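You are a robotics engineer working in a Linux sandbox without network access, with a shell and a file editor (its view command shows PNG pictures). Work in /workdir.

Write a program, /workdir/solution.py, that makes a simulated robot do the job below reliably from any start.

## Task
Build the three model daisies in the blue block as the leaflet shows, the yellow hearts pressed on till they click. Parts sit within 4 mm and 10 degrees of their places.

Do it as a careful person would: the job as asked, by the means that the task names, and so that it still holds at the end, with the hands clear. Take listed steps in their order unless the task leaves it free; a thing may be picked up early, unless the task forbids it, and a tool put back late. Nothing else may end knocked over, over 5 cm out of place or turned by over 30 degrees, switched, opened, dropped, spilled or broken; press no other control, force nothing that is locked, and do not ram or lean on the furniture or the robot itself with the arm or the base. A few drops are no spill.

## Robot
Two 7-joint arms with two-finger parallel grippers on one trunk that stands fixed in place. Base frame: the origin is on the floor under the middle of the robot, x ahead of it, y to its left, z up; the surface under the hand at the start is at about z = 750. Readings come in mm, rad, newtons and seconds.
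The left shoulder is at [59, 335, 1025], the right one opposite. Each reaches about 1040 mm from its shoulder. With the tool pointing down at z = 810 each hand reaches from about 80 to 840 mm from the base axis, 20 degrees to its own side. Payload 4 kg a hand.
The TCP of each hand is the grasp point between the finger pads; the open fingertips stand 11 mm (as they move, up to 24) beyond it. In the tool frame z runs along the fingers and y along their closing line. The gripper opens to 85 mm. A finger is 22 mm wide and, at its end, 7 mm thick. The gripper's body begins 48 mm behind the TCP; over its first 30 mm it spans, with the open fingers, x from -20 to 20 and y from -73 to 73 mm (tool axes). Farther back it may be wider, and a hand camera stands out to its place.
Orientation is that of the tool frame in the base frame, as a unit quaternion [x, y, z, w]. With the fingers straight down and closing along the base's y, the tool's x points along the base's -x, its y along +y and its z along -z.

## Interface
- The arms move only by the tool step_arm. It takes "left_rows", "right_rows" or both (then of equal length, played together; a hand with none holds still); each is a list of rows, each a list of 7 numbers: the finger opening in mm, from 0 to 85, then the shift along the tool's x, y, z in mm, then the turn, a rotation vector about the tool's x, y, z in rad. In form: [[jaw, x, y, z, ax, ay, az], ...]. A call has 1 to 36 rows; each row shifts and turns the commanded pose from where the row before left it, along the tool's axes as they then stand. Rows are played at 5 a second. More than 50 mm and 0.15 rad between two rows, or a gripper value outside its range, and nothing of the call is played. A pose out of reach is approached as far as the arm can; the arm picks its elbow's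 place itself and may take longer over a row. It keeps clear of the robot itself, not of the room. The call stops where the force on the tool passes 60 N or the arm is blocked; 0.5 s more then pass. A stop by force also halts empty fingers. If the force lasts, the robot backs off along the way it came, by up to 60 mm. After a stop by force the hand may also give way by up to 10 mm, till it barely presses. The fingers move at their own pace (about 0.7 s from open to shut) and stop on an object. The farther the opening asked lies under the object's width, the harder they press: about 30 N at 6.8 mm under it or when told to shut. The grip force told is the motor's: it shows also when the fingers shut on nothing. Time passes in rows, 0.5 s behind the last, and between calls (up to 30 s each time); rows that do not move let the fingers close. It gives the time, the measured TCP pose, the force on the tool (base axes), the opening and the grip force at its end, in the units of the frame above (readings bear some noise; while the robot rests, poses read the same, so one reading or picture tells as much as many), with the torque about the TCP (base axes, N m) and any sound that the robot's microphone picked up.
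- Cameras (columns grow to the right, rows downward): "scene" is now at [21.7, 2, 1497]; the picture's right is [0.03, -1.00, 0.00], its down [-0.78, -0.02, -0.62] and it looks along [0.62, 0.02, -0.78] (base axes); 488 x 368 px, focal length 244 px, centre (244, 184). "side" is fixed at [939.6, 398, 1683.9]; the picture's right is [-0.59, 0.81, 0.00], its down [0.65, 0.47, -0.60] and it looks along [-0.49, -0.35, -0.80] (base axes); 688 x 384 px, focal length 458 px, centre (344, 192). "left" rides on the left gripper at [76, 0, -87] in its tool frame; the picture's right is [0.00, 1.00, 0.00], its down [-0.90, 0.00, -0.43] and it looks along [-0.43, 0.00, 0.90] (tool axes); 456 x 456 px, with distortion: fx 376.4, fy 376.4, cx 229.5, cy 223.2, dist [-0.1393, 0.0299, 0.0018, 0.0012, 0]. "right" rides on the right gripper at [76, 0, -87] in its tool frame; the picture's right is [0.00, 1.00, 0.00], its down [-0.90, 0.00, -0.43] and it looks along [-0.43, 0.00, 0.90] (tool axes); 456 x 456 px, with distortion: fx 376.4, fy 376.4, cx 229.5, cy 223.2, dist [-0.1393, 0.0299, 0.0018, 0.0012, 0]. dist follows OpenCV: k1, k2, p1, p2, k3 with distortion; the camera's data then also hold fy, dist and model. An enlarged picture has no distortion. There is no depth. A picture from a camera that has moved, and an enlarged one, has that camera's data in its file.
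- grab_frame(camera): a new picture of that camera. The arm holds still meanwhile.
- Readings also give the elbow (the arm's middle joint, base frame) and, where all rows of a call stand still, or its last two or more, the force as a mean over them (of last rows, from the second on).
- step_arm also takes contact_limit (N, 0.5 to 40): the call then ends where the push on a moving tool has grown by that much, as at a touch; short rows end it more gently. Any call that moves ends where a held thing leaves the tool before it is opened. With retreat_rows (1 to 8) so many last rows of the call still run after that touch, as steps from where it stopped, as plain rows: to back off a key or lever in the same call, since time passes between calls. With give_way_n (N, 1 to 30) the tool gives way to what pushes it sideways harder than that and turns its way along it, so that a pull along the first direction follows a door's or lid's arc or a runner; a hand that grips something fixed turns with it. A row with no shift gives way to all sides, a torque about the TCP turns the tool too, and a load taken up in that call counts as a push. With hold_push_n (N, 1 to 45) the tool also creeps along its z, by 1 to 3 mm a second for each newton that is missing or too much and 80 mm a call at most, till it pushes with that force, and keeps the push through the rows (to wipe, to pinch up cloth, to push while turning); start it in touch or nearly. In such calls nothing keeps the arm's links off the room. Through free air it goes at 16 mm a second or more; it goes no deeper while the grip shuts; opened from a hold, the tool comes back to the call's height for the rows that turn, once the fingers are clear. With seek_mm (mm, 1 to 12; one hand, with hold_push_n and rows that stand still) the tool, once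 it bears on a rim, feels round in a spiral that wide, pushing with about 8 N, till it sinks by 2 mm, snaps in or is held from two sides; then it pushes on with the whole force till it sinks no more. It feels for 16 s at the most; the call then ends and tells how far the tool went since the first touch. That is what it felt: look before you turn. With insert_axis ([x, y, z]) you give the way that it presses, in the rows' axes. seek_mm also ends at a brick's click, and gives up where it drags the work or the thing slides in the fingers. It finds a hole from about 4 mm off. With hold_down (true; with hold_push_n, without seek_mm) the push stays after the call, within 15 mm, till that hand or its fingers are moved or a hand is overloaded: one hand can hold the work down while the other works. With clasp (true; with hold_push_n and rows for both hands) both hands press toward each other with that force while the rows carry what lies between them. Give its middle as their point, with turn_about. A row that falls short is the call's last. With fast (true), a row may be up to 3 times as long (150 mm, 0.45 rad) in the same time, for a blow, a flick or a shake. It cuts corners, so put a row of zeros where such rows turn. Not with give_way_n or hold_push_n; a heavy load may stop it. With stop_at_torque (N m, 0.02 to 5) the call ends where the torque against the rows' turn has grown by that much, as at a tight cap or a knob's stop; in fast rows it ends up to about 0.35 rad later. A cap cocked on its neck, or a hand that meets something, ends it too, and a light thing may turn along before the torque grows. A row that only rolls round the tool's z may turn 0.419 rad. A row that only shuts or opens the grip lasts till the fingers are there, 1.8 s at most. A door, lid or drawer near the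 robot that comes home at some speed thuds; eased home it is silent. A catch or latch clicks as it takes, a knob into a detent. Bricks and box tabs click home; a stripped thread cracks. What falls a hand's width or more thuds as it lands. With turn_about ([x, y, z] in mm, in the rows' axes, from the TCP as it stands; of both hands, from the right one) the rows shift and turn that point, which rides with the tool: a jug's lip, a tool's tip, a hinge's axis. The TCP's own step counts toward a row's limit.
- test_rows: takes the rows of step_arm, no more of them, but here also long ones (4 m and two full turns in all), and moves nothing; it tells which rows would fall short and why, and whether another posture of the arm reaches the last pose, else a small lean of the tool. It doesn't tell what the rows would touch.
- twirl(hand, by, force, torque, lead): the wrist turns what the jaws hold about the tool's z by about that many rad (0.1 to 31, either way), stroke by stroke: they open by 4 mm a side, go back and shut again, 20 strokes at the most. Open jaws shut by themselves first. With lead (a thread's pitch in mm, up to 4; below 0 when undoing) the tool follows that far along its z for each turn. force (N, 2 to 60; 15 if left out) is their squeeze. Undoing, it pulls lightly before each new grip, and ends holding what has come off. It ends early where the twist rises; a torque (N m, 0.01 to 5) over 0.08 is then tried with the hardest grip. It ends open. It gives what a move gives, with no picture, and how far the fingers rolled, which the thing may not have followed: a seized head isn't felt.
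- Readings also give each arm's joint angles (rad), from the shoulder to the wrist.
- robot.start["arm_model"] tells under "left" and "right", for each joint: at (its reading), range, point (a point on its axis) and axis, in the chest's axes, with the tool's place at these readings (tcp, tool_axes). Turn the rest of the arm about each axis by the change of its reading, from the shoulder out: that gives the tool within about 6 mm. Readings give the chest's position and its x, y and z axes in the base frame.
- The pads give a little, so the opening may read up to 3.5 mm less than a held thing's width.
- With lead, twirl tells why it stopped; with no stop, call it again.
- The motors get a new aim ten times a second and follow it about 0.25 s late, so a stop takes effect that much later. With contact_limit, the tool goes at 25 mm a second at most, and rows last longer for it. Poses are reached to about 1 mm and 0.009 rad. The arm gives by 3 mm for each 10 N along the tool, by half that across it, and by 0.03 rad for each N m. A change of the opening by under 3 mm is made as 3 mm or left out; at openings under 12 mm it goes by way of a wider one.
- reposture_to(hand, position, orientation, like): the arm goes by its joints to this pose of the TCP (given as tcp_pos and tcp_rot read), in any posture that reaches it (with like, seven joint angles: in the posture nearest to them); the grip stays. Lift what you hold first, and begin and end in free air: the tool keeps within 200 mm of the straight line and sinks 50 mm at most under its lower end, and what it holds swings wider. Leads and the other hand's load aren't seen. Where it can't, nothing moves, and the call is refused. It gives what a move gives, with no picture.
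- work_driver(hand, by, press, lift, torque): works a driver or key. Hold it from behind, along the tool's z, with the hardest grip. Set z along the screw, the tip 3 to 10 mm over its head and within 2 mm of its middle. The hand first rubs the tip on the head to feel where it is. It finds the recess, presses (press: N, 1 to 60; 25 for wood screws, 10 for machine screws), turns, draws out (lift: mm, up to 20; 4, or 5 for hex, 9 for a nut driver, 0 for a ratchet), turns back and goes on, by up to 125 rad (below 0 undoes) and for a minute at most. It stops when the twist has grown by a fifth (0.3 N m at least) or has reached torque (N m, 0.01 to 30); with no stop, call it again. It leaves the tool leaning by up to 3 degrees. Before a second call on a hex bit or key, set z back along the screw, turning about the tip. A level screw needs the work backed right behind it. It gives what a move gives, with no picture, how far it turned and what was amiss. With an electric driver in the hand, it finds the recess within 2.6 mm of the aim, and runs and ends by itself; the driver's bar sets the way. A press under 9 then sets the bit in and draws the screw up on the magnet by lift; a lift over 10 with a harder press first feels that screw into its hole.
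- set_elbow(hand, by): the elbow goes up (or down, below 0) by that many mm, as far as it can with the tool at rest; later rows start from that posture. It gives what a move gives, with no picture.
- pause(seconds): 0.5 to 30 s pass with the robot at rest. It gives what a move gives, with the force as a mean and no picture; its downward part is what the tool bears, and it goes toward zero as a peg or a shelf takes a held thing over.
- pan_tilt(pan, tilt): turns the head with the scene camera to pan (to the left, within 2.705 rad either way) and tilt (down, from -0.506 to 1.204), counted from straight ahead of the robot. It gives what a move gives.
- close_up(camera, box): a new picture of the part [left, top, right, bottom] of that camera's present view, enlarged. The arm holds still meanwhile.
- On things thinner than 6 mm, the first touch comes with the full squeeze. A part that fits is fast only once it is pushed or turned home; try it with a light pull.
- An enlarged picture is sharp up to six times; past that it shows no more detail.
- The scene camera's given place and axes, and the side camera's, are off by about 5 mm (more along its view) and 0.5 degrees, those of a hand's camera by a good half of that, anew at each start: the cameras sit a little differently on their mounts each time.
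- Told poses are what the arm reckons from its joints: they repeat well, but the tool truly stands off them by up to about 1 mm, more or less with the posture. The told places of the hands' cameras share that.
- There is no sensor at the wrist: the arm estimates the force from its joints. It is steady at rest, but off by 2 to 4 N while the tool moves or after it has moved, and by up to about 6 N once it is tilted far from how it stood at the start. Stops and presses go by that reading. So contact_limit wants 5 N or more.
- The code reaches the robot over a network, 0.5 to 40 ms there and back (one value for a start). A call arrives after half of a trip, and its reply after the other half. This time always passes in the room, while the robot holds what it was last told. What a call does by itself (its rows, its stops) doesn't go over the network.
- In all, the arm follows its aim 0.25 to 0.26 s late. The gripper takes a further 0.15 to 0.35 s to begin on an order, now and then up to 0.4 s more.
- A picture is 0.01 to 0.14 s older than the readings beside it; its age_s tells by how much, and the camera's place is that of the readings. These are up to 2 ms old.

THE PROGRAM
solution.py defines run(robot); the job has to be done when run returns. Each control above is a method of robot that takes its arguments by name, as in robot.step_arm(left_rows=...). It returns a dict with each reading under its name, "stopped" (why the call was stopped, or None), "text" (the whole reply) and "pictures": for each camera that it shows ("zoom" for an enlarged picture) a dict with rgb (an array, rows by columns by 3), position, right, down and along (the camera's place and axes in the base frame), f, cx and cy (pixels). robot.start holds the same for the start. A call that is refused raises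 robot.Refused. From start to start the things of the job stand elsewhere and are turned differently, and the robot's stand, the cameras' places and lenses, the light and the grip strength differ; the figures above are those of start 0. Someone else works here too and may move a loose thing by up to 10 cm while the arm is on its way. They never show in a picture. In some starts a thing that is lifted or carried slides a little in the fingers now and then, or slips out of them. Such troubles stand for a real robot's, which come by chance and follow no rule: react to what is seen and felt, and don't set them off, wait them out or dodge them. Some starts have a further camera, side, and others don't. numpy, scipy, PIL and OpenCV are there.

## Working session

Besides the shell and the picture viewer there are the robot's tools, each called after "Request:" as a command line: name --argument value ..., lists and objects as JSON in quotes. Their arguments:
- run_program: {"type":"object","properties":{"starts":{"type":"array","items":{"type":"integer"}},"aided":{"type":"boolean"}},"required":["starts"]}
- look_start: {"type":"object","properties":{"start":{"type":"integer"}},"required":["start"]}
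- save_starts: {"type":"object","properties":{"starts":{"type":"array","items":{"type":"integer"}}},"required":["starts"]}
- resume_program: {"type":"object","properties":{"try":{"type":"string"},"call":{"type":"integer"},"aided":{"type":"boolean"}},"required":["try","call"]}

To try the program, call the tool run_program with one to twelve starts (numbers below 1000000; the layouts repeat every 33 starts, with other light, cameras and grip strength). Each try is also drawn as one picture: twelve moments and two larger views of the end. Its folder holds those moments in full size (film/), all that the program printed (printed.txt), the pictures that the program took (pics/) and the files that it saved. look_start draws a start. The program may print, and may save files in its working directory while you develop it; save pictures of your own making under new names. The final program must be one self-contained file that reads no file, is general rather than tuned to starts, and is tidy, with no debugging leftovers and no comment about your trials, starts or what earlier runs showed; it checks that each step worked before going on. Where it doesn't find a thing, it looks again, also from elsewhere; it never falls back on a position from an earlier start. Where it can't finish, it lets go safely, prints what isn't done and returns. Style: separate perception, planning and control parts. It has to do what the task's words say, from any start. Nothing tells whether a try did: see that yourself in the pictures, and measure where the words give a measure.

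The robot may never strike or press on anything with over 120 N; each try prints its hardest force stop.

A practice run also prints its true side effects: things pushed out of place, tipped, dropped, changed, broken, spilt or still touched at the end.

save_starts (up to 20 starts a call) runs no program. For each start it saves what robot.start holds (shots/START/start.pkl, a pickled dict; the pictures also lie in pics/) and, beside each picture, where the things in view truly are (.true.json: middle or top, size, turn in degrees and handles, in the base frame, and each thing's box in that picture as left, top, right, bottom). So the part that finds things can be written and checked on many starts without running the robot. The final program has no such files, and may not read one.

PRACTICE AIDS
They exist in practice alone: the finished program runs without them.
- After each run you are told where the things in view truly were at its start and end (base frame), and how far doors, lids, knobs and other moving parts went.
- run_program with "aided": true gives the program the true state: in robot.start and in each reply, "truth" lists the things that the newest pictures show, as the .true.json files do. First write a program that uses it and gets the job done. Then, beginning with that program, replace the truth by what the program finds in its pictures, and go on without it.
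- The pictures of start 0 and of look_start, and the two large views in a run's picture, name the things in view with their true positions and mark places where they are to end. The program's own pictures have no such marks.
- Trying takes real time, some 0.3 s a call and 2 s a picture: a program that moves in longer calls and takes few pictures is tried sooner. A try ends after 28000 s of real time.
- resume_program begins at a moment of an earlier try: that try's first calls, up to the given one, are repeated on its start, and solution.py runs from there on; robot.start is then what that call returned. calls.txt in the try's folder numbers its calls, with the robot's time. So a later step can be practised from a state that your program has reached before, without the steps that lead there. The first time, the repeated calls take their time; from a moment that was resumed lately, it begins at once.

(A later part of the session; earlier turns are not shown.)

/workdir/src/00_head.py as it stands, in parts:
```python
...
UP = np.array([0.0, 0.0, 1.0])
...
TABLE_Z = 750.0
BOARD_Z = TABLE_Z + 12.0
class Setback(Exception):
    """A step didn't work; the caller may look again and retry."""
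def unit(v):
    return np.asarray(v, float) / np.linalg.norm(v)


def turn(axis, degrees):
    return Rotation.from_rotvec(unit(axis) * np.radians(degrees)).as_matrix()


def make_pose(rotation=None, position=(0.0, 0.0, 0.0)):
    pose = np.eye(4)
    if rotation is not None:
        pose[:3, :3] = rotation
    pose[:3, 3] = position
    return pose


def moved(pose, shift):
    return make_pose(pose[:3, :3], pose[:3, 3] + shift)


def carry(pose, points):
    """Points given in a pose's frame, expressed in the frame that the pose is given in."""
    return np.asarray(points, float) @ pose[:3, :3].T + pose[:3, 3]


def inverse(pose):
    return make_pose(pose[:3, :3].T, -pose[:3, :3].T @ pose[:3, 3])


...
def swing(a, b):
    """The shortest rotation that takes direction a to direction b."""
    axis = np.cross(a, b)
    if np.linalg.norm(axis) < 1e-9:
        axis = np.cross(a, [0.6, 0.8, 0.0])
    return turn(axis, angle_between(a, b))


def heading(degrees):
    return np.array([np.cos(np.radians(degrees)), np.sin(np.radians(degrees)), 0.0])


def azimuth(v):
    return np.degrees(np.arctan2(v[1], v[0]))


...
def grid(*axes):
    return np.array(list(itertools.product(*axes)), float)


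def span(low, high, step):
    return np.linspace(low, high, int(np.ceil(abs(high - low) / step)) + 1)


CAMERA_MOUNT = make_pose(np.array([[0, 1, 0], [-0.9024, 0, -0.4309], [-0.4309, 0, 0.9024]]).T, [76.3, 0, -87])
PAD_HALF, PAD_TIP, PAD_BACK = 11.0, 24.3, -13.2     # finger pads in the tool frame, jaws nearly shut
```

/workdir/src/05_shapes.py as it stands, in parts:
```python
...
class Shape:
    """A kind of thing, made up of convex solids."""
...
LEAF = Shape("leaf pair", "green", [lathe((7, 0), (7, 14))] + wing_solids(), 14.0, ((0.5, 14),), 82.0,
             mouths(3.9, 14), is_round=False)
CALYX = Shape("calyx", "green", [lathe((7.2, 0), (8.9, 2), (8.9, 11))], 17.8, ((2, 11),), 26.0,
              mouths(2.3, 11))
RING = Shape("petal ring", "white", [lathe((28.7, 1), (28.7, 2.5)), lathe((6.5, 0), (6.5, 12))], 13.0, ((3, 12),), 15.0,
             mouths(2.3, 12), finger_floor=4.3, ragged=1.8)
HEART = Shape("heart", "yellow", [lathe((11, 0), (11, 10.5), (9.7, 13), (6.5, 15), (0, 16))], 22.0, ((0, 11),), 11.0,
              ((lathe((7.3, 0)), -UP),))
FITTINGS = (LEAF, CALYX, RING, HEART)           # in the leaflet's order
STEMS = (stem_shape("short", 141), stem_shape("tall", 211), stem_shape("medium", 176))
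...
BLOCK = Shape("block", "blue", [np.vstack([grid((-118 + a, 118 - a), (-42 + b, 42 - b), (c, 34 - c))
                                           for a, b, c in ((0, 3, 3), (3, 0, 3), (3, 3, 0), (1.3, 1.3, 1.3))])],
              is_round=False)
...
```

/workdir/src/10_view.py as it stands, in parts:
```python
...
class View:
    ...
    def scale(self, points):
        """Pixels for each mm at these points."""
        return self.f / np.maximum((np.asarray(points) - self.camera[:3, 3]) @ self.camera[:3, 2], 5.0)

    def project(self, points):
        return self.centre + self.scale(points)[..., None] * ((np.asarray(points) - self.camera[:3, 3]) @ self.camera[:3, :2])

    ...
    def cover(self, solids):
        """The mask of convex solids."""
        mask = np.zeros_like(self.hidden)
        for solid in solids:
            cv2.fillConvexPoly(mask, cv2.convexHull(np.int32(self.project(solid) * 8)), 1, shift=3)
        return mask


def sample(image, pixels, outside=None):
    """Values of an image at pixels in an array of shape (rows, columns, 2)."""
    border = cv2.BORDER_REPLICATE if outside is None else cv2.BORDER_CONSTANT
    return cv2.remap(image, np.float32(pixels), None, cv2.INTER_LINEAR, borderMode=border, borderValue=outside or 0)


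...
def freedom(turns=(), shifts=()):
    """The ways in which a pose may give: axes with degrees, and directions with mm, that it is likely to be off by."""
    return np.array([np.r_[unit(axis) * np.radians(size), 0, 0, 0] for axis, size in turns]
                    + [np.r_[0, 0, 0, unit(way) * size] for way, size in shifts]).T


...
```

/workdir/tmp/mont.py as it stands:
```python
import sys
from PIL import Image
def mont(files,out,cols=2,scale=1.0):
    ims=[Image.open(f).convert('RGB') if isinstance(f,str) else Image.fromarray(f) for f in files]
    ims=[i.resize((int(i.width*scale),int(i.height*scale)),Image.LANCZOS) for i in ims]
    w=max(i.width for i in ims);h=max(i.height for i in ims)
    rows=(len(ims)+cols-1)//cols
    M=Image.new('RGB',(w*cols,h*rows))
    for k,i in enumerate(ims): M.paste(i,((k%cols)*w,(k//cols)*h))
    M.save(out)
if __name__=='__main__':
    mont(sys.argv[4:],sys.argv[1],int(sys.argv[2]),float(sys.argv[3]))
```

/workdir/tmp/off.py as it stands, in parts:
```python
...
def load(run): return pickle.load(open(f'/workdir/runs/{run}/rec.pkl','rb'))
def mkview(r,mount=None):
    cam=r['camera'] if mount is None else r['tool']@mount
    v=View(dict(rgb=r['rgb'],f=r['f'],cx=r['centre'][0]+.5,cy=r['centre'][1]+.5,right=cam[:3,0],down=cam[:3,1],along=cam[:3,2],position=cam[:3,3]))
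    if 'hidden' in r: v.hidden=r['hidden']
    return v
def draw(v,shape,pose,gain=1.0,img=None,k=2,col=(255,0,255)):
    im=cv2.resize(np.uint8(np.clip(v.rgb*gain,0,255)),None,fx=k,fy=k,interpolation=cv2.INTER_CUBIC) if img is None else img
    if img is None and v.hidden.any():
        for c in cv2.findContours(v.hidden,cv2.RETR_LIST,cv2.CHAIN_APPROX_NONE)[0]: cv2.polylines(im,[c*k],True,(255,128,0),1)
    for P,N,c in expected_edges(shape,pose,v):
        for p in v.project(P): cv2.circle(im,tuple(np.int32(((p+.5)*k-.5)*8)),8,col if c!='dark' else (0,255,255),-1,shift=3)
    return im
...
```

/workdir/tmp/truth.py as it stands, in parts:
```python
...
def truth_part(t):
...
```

View /workdir/tmp/m.png

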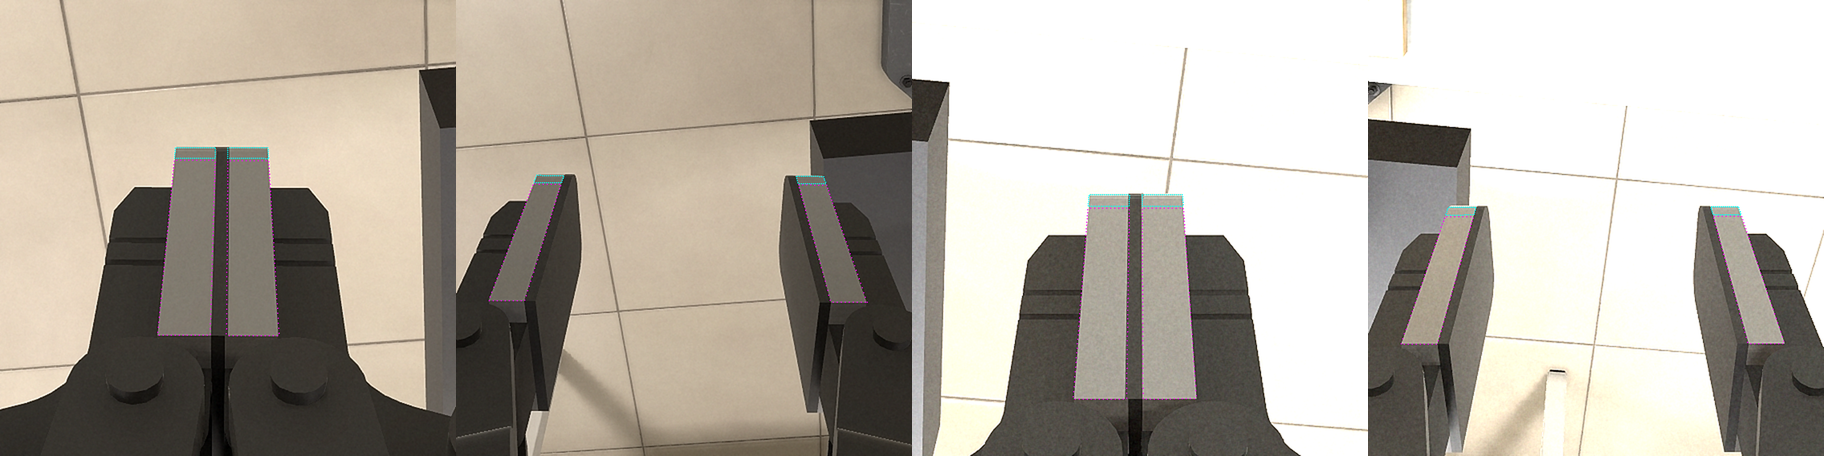

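```bash
cd /workdir && cat > tmp/t.py <<'E'
exec(open('/workdir/tmp/off.py').read())
RUNS=[f'010_start{s}' for s in (0,4,9,12,18,19)]
ims=[]
for run in RUNS:
    vs=[mkview(r) for r in load(run) if r['tag']=='head']
    xs=np.arange(950,100,-1.0); ys=np.arange(620,-620,-1.0)
    P=np.stack([*np.meshgrid(xs,ys,indexing='ij'),np.full((len(xs),len(ys)),765.)],-1)
    out=np.zeros(P.shape,np.uint8); best=np.zeros(P.shape[:2])
    for v in vs:
        px=v.project(P); m=np.minimum(px,np.array(v.rgb.shape[1::-1])-1-px).min(2)
        out[m>best]=sample(v.rgb,px)[m>best]; best=np.maximum(best,m)
    ims.append(out); print(len(vs),vs[0].f)
mont(ims,'/workdir/tmp/m.png',2,0.72)
E
python3 tmp/t.py
```

```text
6 864.6
6 863.2
6 868.4
6 869.3
6 862.7
6 856.4
```

View /workdir/tmp/m.png

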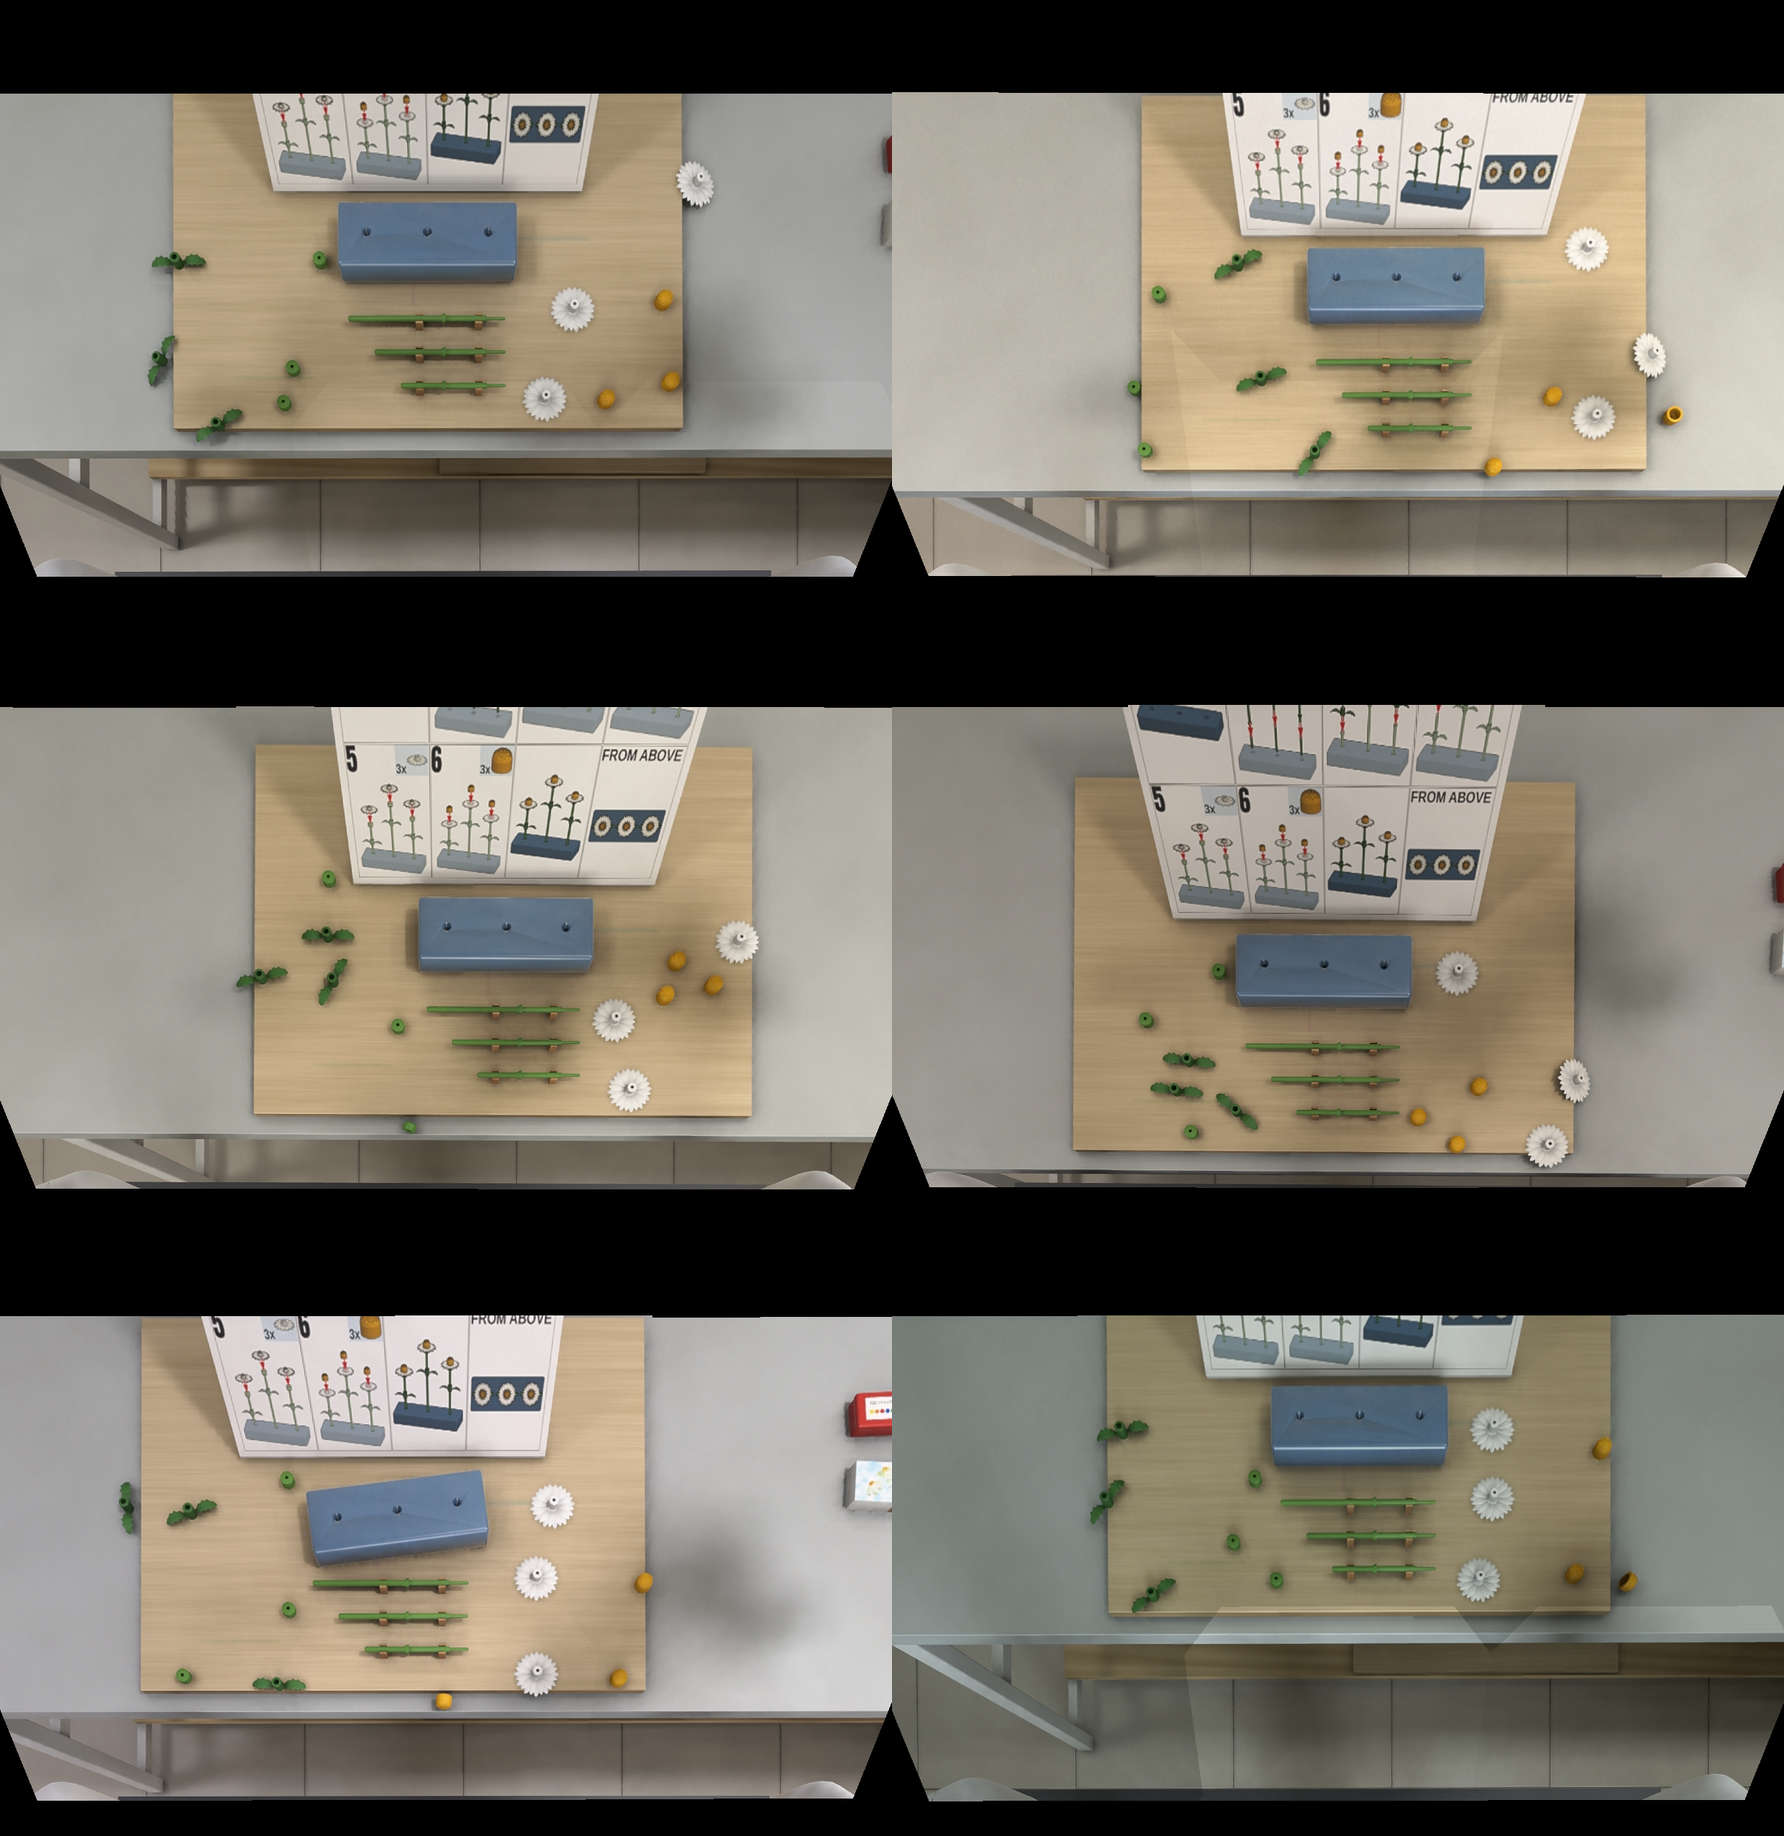

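```bash
cd /workdir && cat > src/15_survey.py <<'E'
# ======================================================================================================
# Perception: what lies where on the table
# ======================================================================================================

WORK_AREA = np.array([[110.0, -620.0], [900.0, 620.0]])


class Overhead:
    """Views laid out on a plane just over the board, one pixel to the mm; rows run along x, columns along y."""

    def __init__(self, views, area, masked=()):
        self.corner = np.r_[np.round(area[0]), BOARD_Z + 4]
        points = self.corner + np.stack([*np.indices(np.int32(area[1] - area[0])), np.zeros(np.int32(area[1] - area[0]))], 2)
        rgb, inset = np.full(points.shape, 120, np.uint8), np.zeros(points.shape[:2])
        for view in views:
            pixels = view.project(points)
            hidden = cv2.dilate(view.cover(masked) | view.hidden, np.ones((7, 7)))
            margin = np.minimum(pixels, np.array(hidden.shape[::-1]) - 1 - pixels).min(2) * (sample(hidden, pixels) == 0)
            smooth = cv2.GaussianBlur(view.rgb, (0, 0), 0.35 * max(1.0, view.scale(points.mean((0, 1)))))
            rgb[margin > inset] = sample(smooth, pixels)[margin > inset]
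            inset = np.maximum(inset, margin)
        self.seen = inset > 0
        self.red, self.green, self.blue = np.log(cv2.GaussianBlur(rgb.astype(np.float32), (0, 0), 0.7) + 7).transpose(2, 0, 1)

    def blobs(self, mask, least_area, opening=2):
        """The connected patches of a mask as arrays of points, the largest first."""
        mask = cv2.morphologyEx(np.uint8(mask & self.seen), cv2.MORPH_OPEN, np.ones((opening, opening)))
        count, labels, stats, _ = cv2.connectedComponentsWithStats(mask)
        large = sorted((i for i in range(1, count) if stats[i, 4] >= least_area), key=lambda i: -stats[i, 4])
        return [self.corner + np.pad(np.argwhere(labels == i), ((0, 0), (0, 1))) for i in large]


def bounding_box(points):
    """The tightest rectangle round points on a level: its pose, with x along it, its length and its width."""
    centre, (length, width), angle = cv2.minAreaRect(np.float32(points[:, :2]))
    if length < width:
        length, width, angle = width, length, angle + 90
    return make_pose(turn(UP, angle % 180), (*centre, points[0, 2])), length, width


def slide_into_place(part, views, reaches, give=12.0, twist=5.0):
    """Fit a thing that stands flat. Returns the share of its edges that agree."""
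    ways = freedom([(UP, twist)], [((1, 0, 0), give), ((0, 1, 0), give)])
    part.pose, support = fit([(part.shape, view) for view in views], part.pose, part.middle, ways, reaches)
    return support


def spot_block(overhead, views):
    for blob in overhead.blobs((overhead.blue - overhead.red > 0.22) & (overhead.blue > overhead.green), 9000, 5):
        pose, length, _ = bounding_box(blob)
        if 215 < length < 290:
            sight = unit(pose[:3, 3] - views[0].camera[:3, 3])
            block = Part(BLOCK, make_pose(pose[:3, :3], pose[:3, 3] + sight * 13 / sight[2]))
            block.pose[2, 3] = BOARD_Z
            if slide_into_place(block, views, (10, 5, 3)) > 0.2:
                return block
    return None


def spot_board(overhead, block):
    """The wooden board round the block."""
    warmth = overhead.red - overhead.blue
    row, column = np.int32(block.middle - overhead.corner)[:2]
    around = warmth[max(0, row - 150):row + 30, max(0, column - 230):column + 230]
    wood = np.percentile(around, 60)
    for blob in overhead.blobs((warmth > wood - 0.2) & (warmth < wood + 0.5), 40000, 9):
        if np.linalg.norm(blob - block.middle, axis=1).min() < 110:
            pose, length, width = bounding_box(blob)
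            solid = grid((-length / 2, length / 2), (-width / 2, width / 2), (0, BOARD_Z - TABLE_Z))
            return Part(Shape("board", "yellow", [solid]), make_pose(pose[:3, :3], (*pose[:2, 3], TABLE_Z))), wood
    return None, wood


def spot_leaflet(overhead, views, board, wood):
    """The leaflet, by its foot: the largest pale patch on the board."""
    pale = (np.abs(overhead.red - overhead.blue - wood + 0.45) < 0.22) & overhead.seen
    points = carry(inverse(board.pose), overhead.corner + np.pad(np.argwhere(pale), ((0, 0), (0, 1))))
    pale[pale] = np.all(np.abs(points[:, :2]) < board.shape.bounds[1][:2] - 12, axis=1)
    blobs = overhead.blobs(cv2.morphologyEx(np.uint8(pale), cv2.MORPH_CLOSE, np.ones((9, 9))) > 0, 6000, 5)
    if not blobs:
        return None
    along, back = carry(inverse(board.pose), blobs[0])[:, :2].T * [[1], [-1]]
    rows = np.round(back - back.min()).astype(int)
    foot = back.min() + np.argmax(np.bincount(rows) > 150)
    ends = np.percentile(along[(back > foot) & (back < foot + 15)], (0, 100))
    leaflet = Part(LEAFLET, board.pose @ make_pose(None, (ends.mean(), -foot, BOARD_Z - TABLE_Z)))
    slide_into_place(leaflet, views, (10, 5, 3))
    return leaflet


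def lying(shape, middle, yaw):
    """A part as it most likely lies: a stem on its rests, anything else upright."""
    rotation = turn(UP, yaw) @ turn((0, 1, 0), 90 if shape in STEMS else 0)
    height = REST_HEIGHT if shape in STEMS else shape.height / 2
    return Part(shape, make_pose(rotation, (*middle[:2], BOARD_Z + height) - rotation @ shape.middle))


def spot_coloured(overhead, eye):
    """The green and yellow parts on an overhead map that was seen from the place eye."""
    red, green, blue = overhead.red, overhead.green, overhead.blue
    parts = []
    for blob in overhead.blobs(np.minimum(green - red, green - blue) > 0.2, 70):
        pose, length, width = bounding_box(blob)
        middle, yaw = pose[:3, 3], azimuth(np.linalg.svd(blob - blob.mean(0), full_matrices=False)[2][0])
        if length > 120 and len(blob) < 10.5 * length:
            nearer = (BOARD_Z + REST_HEIGHT - middle[2]) / (eye[2] - middle[2])
            shape = min(STEMS, key=lambda stem: abs(stem.height - length * (1 - nearer)))
            parts.append(lying(shape, middle + nearer * (eye - middle), yaw))
        elif length > 38 and len(blob) > 250:
            parts.append(lying(LEAF, blob.mean(0), yaw))
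        elif length <= 38 and width > 8:
            parts.append(lying(CALYX, middle, 0))
    for blob in overhead.blobs((green - blue > 0.9) & (red > green), 130, 4):
        if len(blob) < 1300:
            parts.append(lying(HEART, blob.mean(0), 0))
    return parts


def spot_rings(overhead):
    """Pale discs with the lines of petals in them, the clearest first."""
    rows, columns = np.indices((81, 81)) - 40
    radius, sector = np.hypot(rows, columns), np.int32(np.arctan2(rows, columns) % (2 * np.pi) / (np.pi / 4))

    def mean(image, where):
        return cv2.filter2D(np.float32(image), -1, np.float32(where / where.sum()))

    inner = mean(overhead.blue, radius < 20)
    steps = np.sort([inner - mean(overhead.blue, (radius > 33) & (radius < 38) & (sector == k)) for k in range(8)], axis=0)
    grain = mean(np.abs(overhead.blue - cv2.GaussianBlur(overhead.blue, (0, 0), 2.5)), radius < 17)
    tint = mean(np.abs(overhead.red - overhead.blue) + np.abs(overhead.red - overhead.green), radius < 20)
    score = np.minimum(steps[1] + 0.5 * steps[2:5].mean(0), 20 * grain) * (tint < 0.42) * (mean(overhead.seen, radius < 22) > 0.97)
    ranking = cv2.GaussianBlur(np.float32(score + steps.mean(0)), (0, 0), 3) * (score > 0.12)
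    parts = []
    while ranking.max() > 0.25 and len(parts) < 4:
        row, column = np.unravel_index(ranking.argmax(), ranking.shape)
        parts.append(lying(RING, overhead.corner + (row, column, 0), 0))
        cv2.circle(ranking, (int(column), int(row)), 42, 0, -1)
    return parts


def spot_parts(views, area, masked):
    overhead = Overhead(views, area, masked)
    return spot_coloured(overhead, np.mean([view.camera[:3, 3] for view in views], axis=0)) + spot_rings(overhead)


E
cat > src/20_locate.py <<'E'
# ======================================================================================================
# Perception: close looks
# ======================================================================================================

PAD_FACES = {0.0: (0.78, 5.83, -13.0, 21.45), 40.0: (22.06, 27.28, -14.47, 19.77)}    # by opening: y from, to, z from, to


def camera_mount(views):
    """How a hand's camera truly sits, from views of its own pads (by opening) with the camera in the tool's frame."""
    sights = []
    for opening, (inner, outer, back, tip) in PAD_FACES.items():
        faces, tips = ([grid([PAD_HALF], (side * inner, side * outer), z) for side in (1, -1)]
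                       for z in ((back, tip - 3), (tip - 2.5, tip)))
        sights.append((Shape("pads", "white", faces, marks=[(end, (1, 0, 0)) for end in tips]), views[opening]))
    eye, across = CAMERA_MOUNT[:3, 3], CAMERA_MOUNT[:3, :2]
    ways = freedom((), [(way, 4) for way in across.T])
    pose = max((fit(sights[:1], make_pose(None, across @ shift), eye, ways, (2.5, 1.2))
                for shift in grid(*[span(-7, 7, 3.5)] * 2)), key=lambda result: result[1])[0]
    ways = freedom([(axis, 0.35) for axis in np.eye(3)], [(way, 4) for way in np.eye(3)])
    pose = fit(sights[:1], pose, eye, ways, (1.0,))[0]
    pose, support = fit(sights, pose, eye, ways, (1.0, 0.6, 0.4))
    if support < 0.4:
        raise Setback("a camera doesn't make out its own fingers")
    return inverse(pose) @ CAMERA_MOUNT


def likely_rotations(part):
    """The ways in which a part may have come to rest."""
    shape, rotation = part.shape, part.pose[:3, :3]
    if shape in STEMS:
        return [rotation, turn(UP, 180) @ rotation]
    if shape is LEAF:
        return [turn(UP, azimuth(rotation[:, 0])) @ turn((1, 0, 0), roll) for roll in (0, 180, 90, -90)]
    tipped = [] if shape is RING else [turn(heading(yaw), tilt) for yaw in range(0, 360, 45) for tilt in (70, 115)]
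    return [np.eye(3), turn((1, 0, 0), 180)] + tipped


def free_fit(shape, pose, views, reaches, tilt=20.0, shift=8.0):
    axes = pose[:3, :3].T[:2 if shape.is_round else 3]
    ways = freedom([(axis, tilt) for axis in axes], [(way, shift) for way in np.eye(3)])
    return fit([(shape, view) for view in views], pose, carry(pose, shape.middle), ways, reaches)


def levelled(part, views):
    """The part laid exactly flat where it lies nearly so, and turned about its axis so that its y is level."""
    shape, rotation = part.shape, part.pose[:3, :3]
    rest = min((0, 90, 180), key=lambda tilt: abs(tilt - part.tilt))
    is_flat = abs(rest - part.tilt) < (7 if shape in (CALYX, HEART) else 3.5) and shape not in STEMS
    if shape.is_round:
        rotation = turn(UP, azimuth(rotation[:, 2])) @ turn((0, 1, 0), rest if is_flat else part.tilt)
    elif is_flat and rest != 90:
        rotation = swing(rotation[:, 2], UP * np.sign(rotation[2, 2])) @ rotation
    pose = make_pose(rotation, part.middle - rotation @ shape.middle)
    if is_flat:
        ways = freedom([(UP, 3 if rest == 90 or not shape.is_round else 1e-3)], [(way, 2) for way in np.eye(3)])
        pose = fit([(shape, view) for view in views], pose, part.middle, ways, (1.2, 0.8))[0]
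    return Part(shape, pose)


def locate_part(guess, views):
    """The part near a guess, from views from above and from the side, or None."""
    shape = guess.shape
    poses = [make_pose(rotation, guess.middle - rotation @ shape.middle) for rotation in likely_rotations(guess)]
    starts = [moved(pose, sink * UP) for pose in poses for sink in (0, -11)]
    rough = sorted((free_fit(shape, pose, views, (7, 3.5, 2)) for pose in starts), key=lambda result: -result[1])
    pose, support = max((free_fit(shape, pose, views, (2, 1.2, 0.8)) for pose, _ in rough[:5]), key=lambda result: result[1])
    part = levelled(Part(shape, pose), views)
    part.support = support
    return part if support > 0.4 and TABLE_Z - 5 < part.lowest < BOARD_Z + 45 else None


E
python3 - <<'E'
p='/workdir/src/05_shapes.py'; s=open(p).read()
s=s.replace('''              is_round=False)


@dataclass(eq=False)
class Part''','''              is_round=False)
LEAFLET = Shape("leaflet", "white", [carry(make_pose(turn((1, 0, 0), 27)), grid((-213, 213), (-1, 0), (0, 290)))])
REST_HEIGHT, REST_PLACES = 16.0, (36, 114)      # a stem lies this high over the board, on rests this far from its tip


@dataclass(eq=False)
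class Part''')
open(p,'w').write(s)
E
cat > tmp/t.py <<'E'
exec(open('/workdir/tmp/off.py').read())
RUNS=[f'010_start{s}' for s in (0,4,9,12,18,19)]+['009_start14']
ims=[]
for run in RUNS:
    R=load(run); vs=[mkview(r) for r in R if r['tag']=='head']
    T={}
    for r in R:
        if r['tag']=='head':
            for t in r['truth']: T[(t['name'],*t['centre'])]=truth_part(t)
    t0=time.time()
    oh=Overhead(vs,WORK_AREA); block=spot_block(oh,vs); board,wood=spot_board(oh,block); lf=spot_leaflet(oh,vs,board,wood)
    parts=spot_parts(vs,WORK_AREA,[carry(lf.pose,LEAFLET.points)])
    tb=next(p for p in T.values() if p and p.shape is BLOCK); sh=tb.middle-block.middle
    print(run,'block err',-sh,round(azimuth(block.pose[:3,0])-azimuth(tb.pose[:3,0]),1),'board',board.pose[:3,3]+sh,board.shape.bounds[1],round(azimuth(board.pose[:3,0]),1),'wood %.2f'%wood,'leaflet',lf.pose[:3,3]+sh,round(azimuth(lf.pose[:3,0]),1),'%.1fs'%(time.time()-t0))
    out=[]
    for p in parts:
        c=[np.linalg.norm((q.middle-p.middle-sh)[:2]) for q in T.values() if q and q.shape is p.shape]
        out.append(f'{p.shape.name[:3]}:{min(c,default=999):.0f}')
    print('   ',len(parts),' '.join(out))
    v=vs[2]; im=draw(v,LEAFLET,lf.pose); draw(v,BLOCK,block.pose,img=im); ims.append(im)
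mont(ims[:3],'/workdir/tmp/m.png',3,0.6)
E
python3 tmp/t.py
```

```text
010_start0 block err [ 6.97  6.62 -0.  ] 0.1 board [577.53  18.38 750.  ] [355.  234.5  12. ] 90.0 wood 0.34 leaflet [681.69  21.1  762.  ] 90.0 2.1s
    16 tal:1 sho:52 lea:7 lea:7 lea:6 sho:2 cal:4 cal:3 cal:4 hea:6 hea:7 hea:6 pet:7 pet:5 pet:6 pet:420
010_start4 block err [-1.97  2.87 -0.  ] 0.4 board [557.65 -71.28 750.  ] [359.65 261.87  12.  ] 90.1 wood 0.38 leaflet [627.74 -80.63 762.  ] 90.1 1.9s
    16 tal:1 med:2 sho:1 lea:3 lea:4 lea:2 cal:4 cal:5 cal:8 hea:2 hea:2 hea:4 pet:3 pet:3 pet:3 pet:197
010_start9 block err [-1.19  0.26 -0.  ] -0.1 board [507.6 -79.5 750. ] [346.33 258.51  12.  ] 89.7 wood 0.39 leaflet [576.14 -84.11 762.  ] 89.6 1.9s
    16 tal:1 sho:54 lea:2 lea:1 lea:1 sho:3 cal:1 cal:2 cal:1 hea:2 hea:3 hea:2 pet:4 pet:5 pet:8 pet:180
010_start12 block err [-2.88 -1.06 -0.  ] -1.4 board [460.71  20.58 750.  ] [348.57 260.06  12.  ] 89.5 wood 0.40 leaflet [528.46  17.68 762.  ] 89.5 2.0s
    16 tal:5 sho:54 lea:3 lea:3 lea:2 sho:3 cal:4 cal:5 cal:4 hea:2 hea:3 hea:2 pet:5 pet:6 pet:5 pet:160
010_start18 block err [ 1.73  4.7  -0.  ] 0.1 board [557.27  69.3  750.  ] [351. 261.  12.] 90.0 wood 0.32 leaflet [628.15  70.58 762.  ] 90.2 1.9s
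    16 tal:2 med:4 lea:12 sho:1 lea:3 lea:2 cal:3 cal:4 cal:3 hea:2 hea:3 hea:2 pet:477 pet:4 pet:4 pet:4
010_start19 block err [11.42  1.71 -0.  ] 0.3 board [601.58 -28.71 750.  ] [351. 209.  12.] 90.0 wood 0.31 leaflet [730.13 -30.29 762.  ] 90.4 1.9s
    16 tal:1 med:2 sho:2 lea:5 lea:4 lea:2 cal:2 cal:2 cal:1 hea:4 hea:2 hea:4 pet:3 pet:3 pet:5 pet:83Traceback (most recent call last):
  File "/workdir/tmp/t.py", line 11, in <module>
    oh=Overhead(vs,WORK_AREA); block=spot_block(oh,vs); board,wood=spot_board(oh,block); lf=spot_leaflet(oh,vs,board,wood)
                                                                   ~~~~~~~~~~^^^^^^^^^^
  File "<string>", line 456, in spot_board
AttributeError: 'NoneType' object has no attribute 'middle'
```

```bash
cd /workdir && ls -la . src tmp && wc -l src/*.py
```

```text
.:
total 92
drwxr-xr-x  8 agent agent  4096 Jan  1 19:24 .
drwxr-xr-x 22 root  root   4096 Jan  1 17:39 ..
-rwxr-xr-x  1 agent agent   123 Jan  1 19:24 build.sh
drwxr-xr-x  2 agent agent  4096 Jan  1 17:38 pics
drwxr-xr-x 16 agent agent  4096 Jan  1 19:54 runs
drwxr-xr-x 22 agent agent  4096 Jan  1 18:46 shots
-rw-r--r--  1 agent agent 50546 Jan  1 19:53 solution.py
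drwxr-xr-x  2 agent agent  4096 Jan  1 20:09 src
drwxr-xr-x  3 agent agent  4096 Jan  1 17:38 start0
drwxr-xr-x  2 agent agent  4096 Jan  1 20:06 tmp

src:
total 80
drwxr-xr-x 2 agent agent  4096 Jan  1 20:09 .
drwxr-xr-x 8 agent agent  4096 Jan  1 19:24 ..
-rw-r--r-- 1 agent agent  2782 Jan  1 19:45 00_head.py
-rw-r--r-- 1 agent agent  6925 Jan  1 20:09 05_shapes.py
-rw-r--r-- 1 agent agent  7984 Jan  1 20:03 10_view.py
-rw-r--r-- 1 agent agent  7890 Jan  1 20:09 15_survey.py
-rw-r--r-- 1 agent agent  3982 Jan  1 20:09 20_locate.py
-rw-r--r-- 1 agent agent 12350 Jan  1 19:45 30_plan.py
-rw-r--r-- 1 agent agent 10016 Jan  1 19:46 35_grasp.py
-rw-r--r-- 1 agent agent  5643 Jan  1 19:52 40_control.py
-rw-r--r-- 1 agent agent  3239 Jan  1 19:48 45_crew.py

tmp:
total 9516
drwxr-xr-x 2 agent agent    4096 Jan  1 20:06 .
drwxr-xr-x 8 agent agent    4096 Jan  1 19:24 ..
-rw-r--r-- 1 agent agent 3309031 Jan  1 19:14 a.png
-rw-r--r-- 1 agent agent 1343224 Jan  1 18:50 b.png
-rw-r--r-- 1 agent agent    2895 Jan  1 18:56 base.py
-rw-r--r-- 1 agent agent  515403 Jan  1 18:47 c.png
-rw-r--r-- 1 agent agent    2516 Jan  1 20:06 cal.py
-rw-r--r-- 1 agent agent       0 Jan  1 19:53 dev1.py
-rw-r--r-- 1 agent agent     661 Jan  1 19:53 dev2.py
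-rw-r--r-- 1 agent agent    8062 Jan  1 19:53 devlib.py
-rw-r--r-- 1 agent agent    1494 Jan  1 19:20 kin.py
-rw-r--r-- 1 agent agent 2662230 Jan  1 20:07 m.png
-rw-r--r-- 1 agent agent 1852375 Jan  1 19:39 m2.png
-rw-r--r-- 1 agent agent     570 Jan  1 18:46 mont.py
-rw-r--r-- 1 agent agent    1460 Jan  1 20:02 off.py
-rw-r--r-- 1 agent agent     660 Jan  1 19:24 s.py
-rw-r--r-- 1 agent agent    1267 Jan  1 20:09 t.py
-rw-r--r-- 1 agent agent     956 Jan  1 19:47 t2.py
-rw-r--r-- 1 agent agent    1654 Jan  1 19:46 truth.py
   94 src/00_head.py
  151 src/05_shapes.py
  148 src/10_view.py
  145 src/15_survey.py
   71 src/20_locate.py
  237 src/30_plan.py
  188 src/35_grasp.py
  144 src/40_control.py
   73 src/45_crew.py
 1251 total
```

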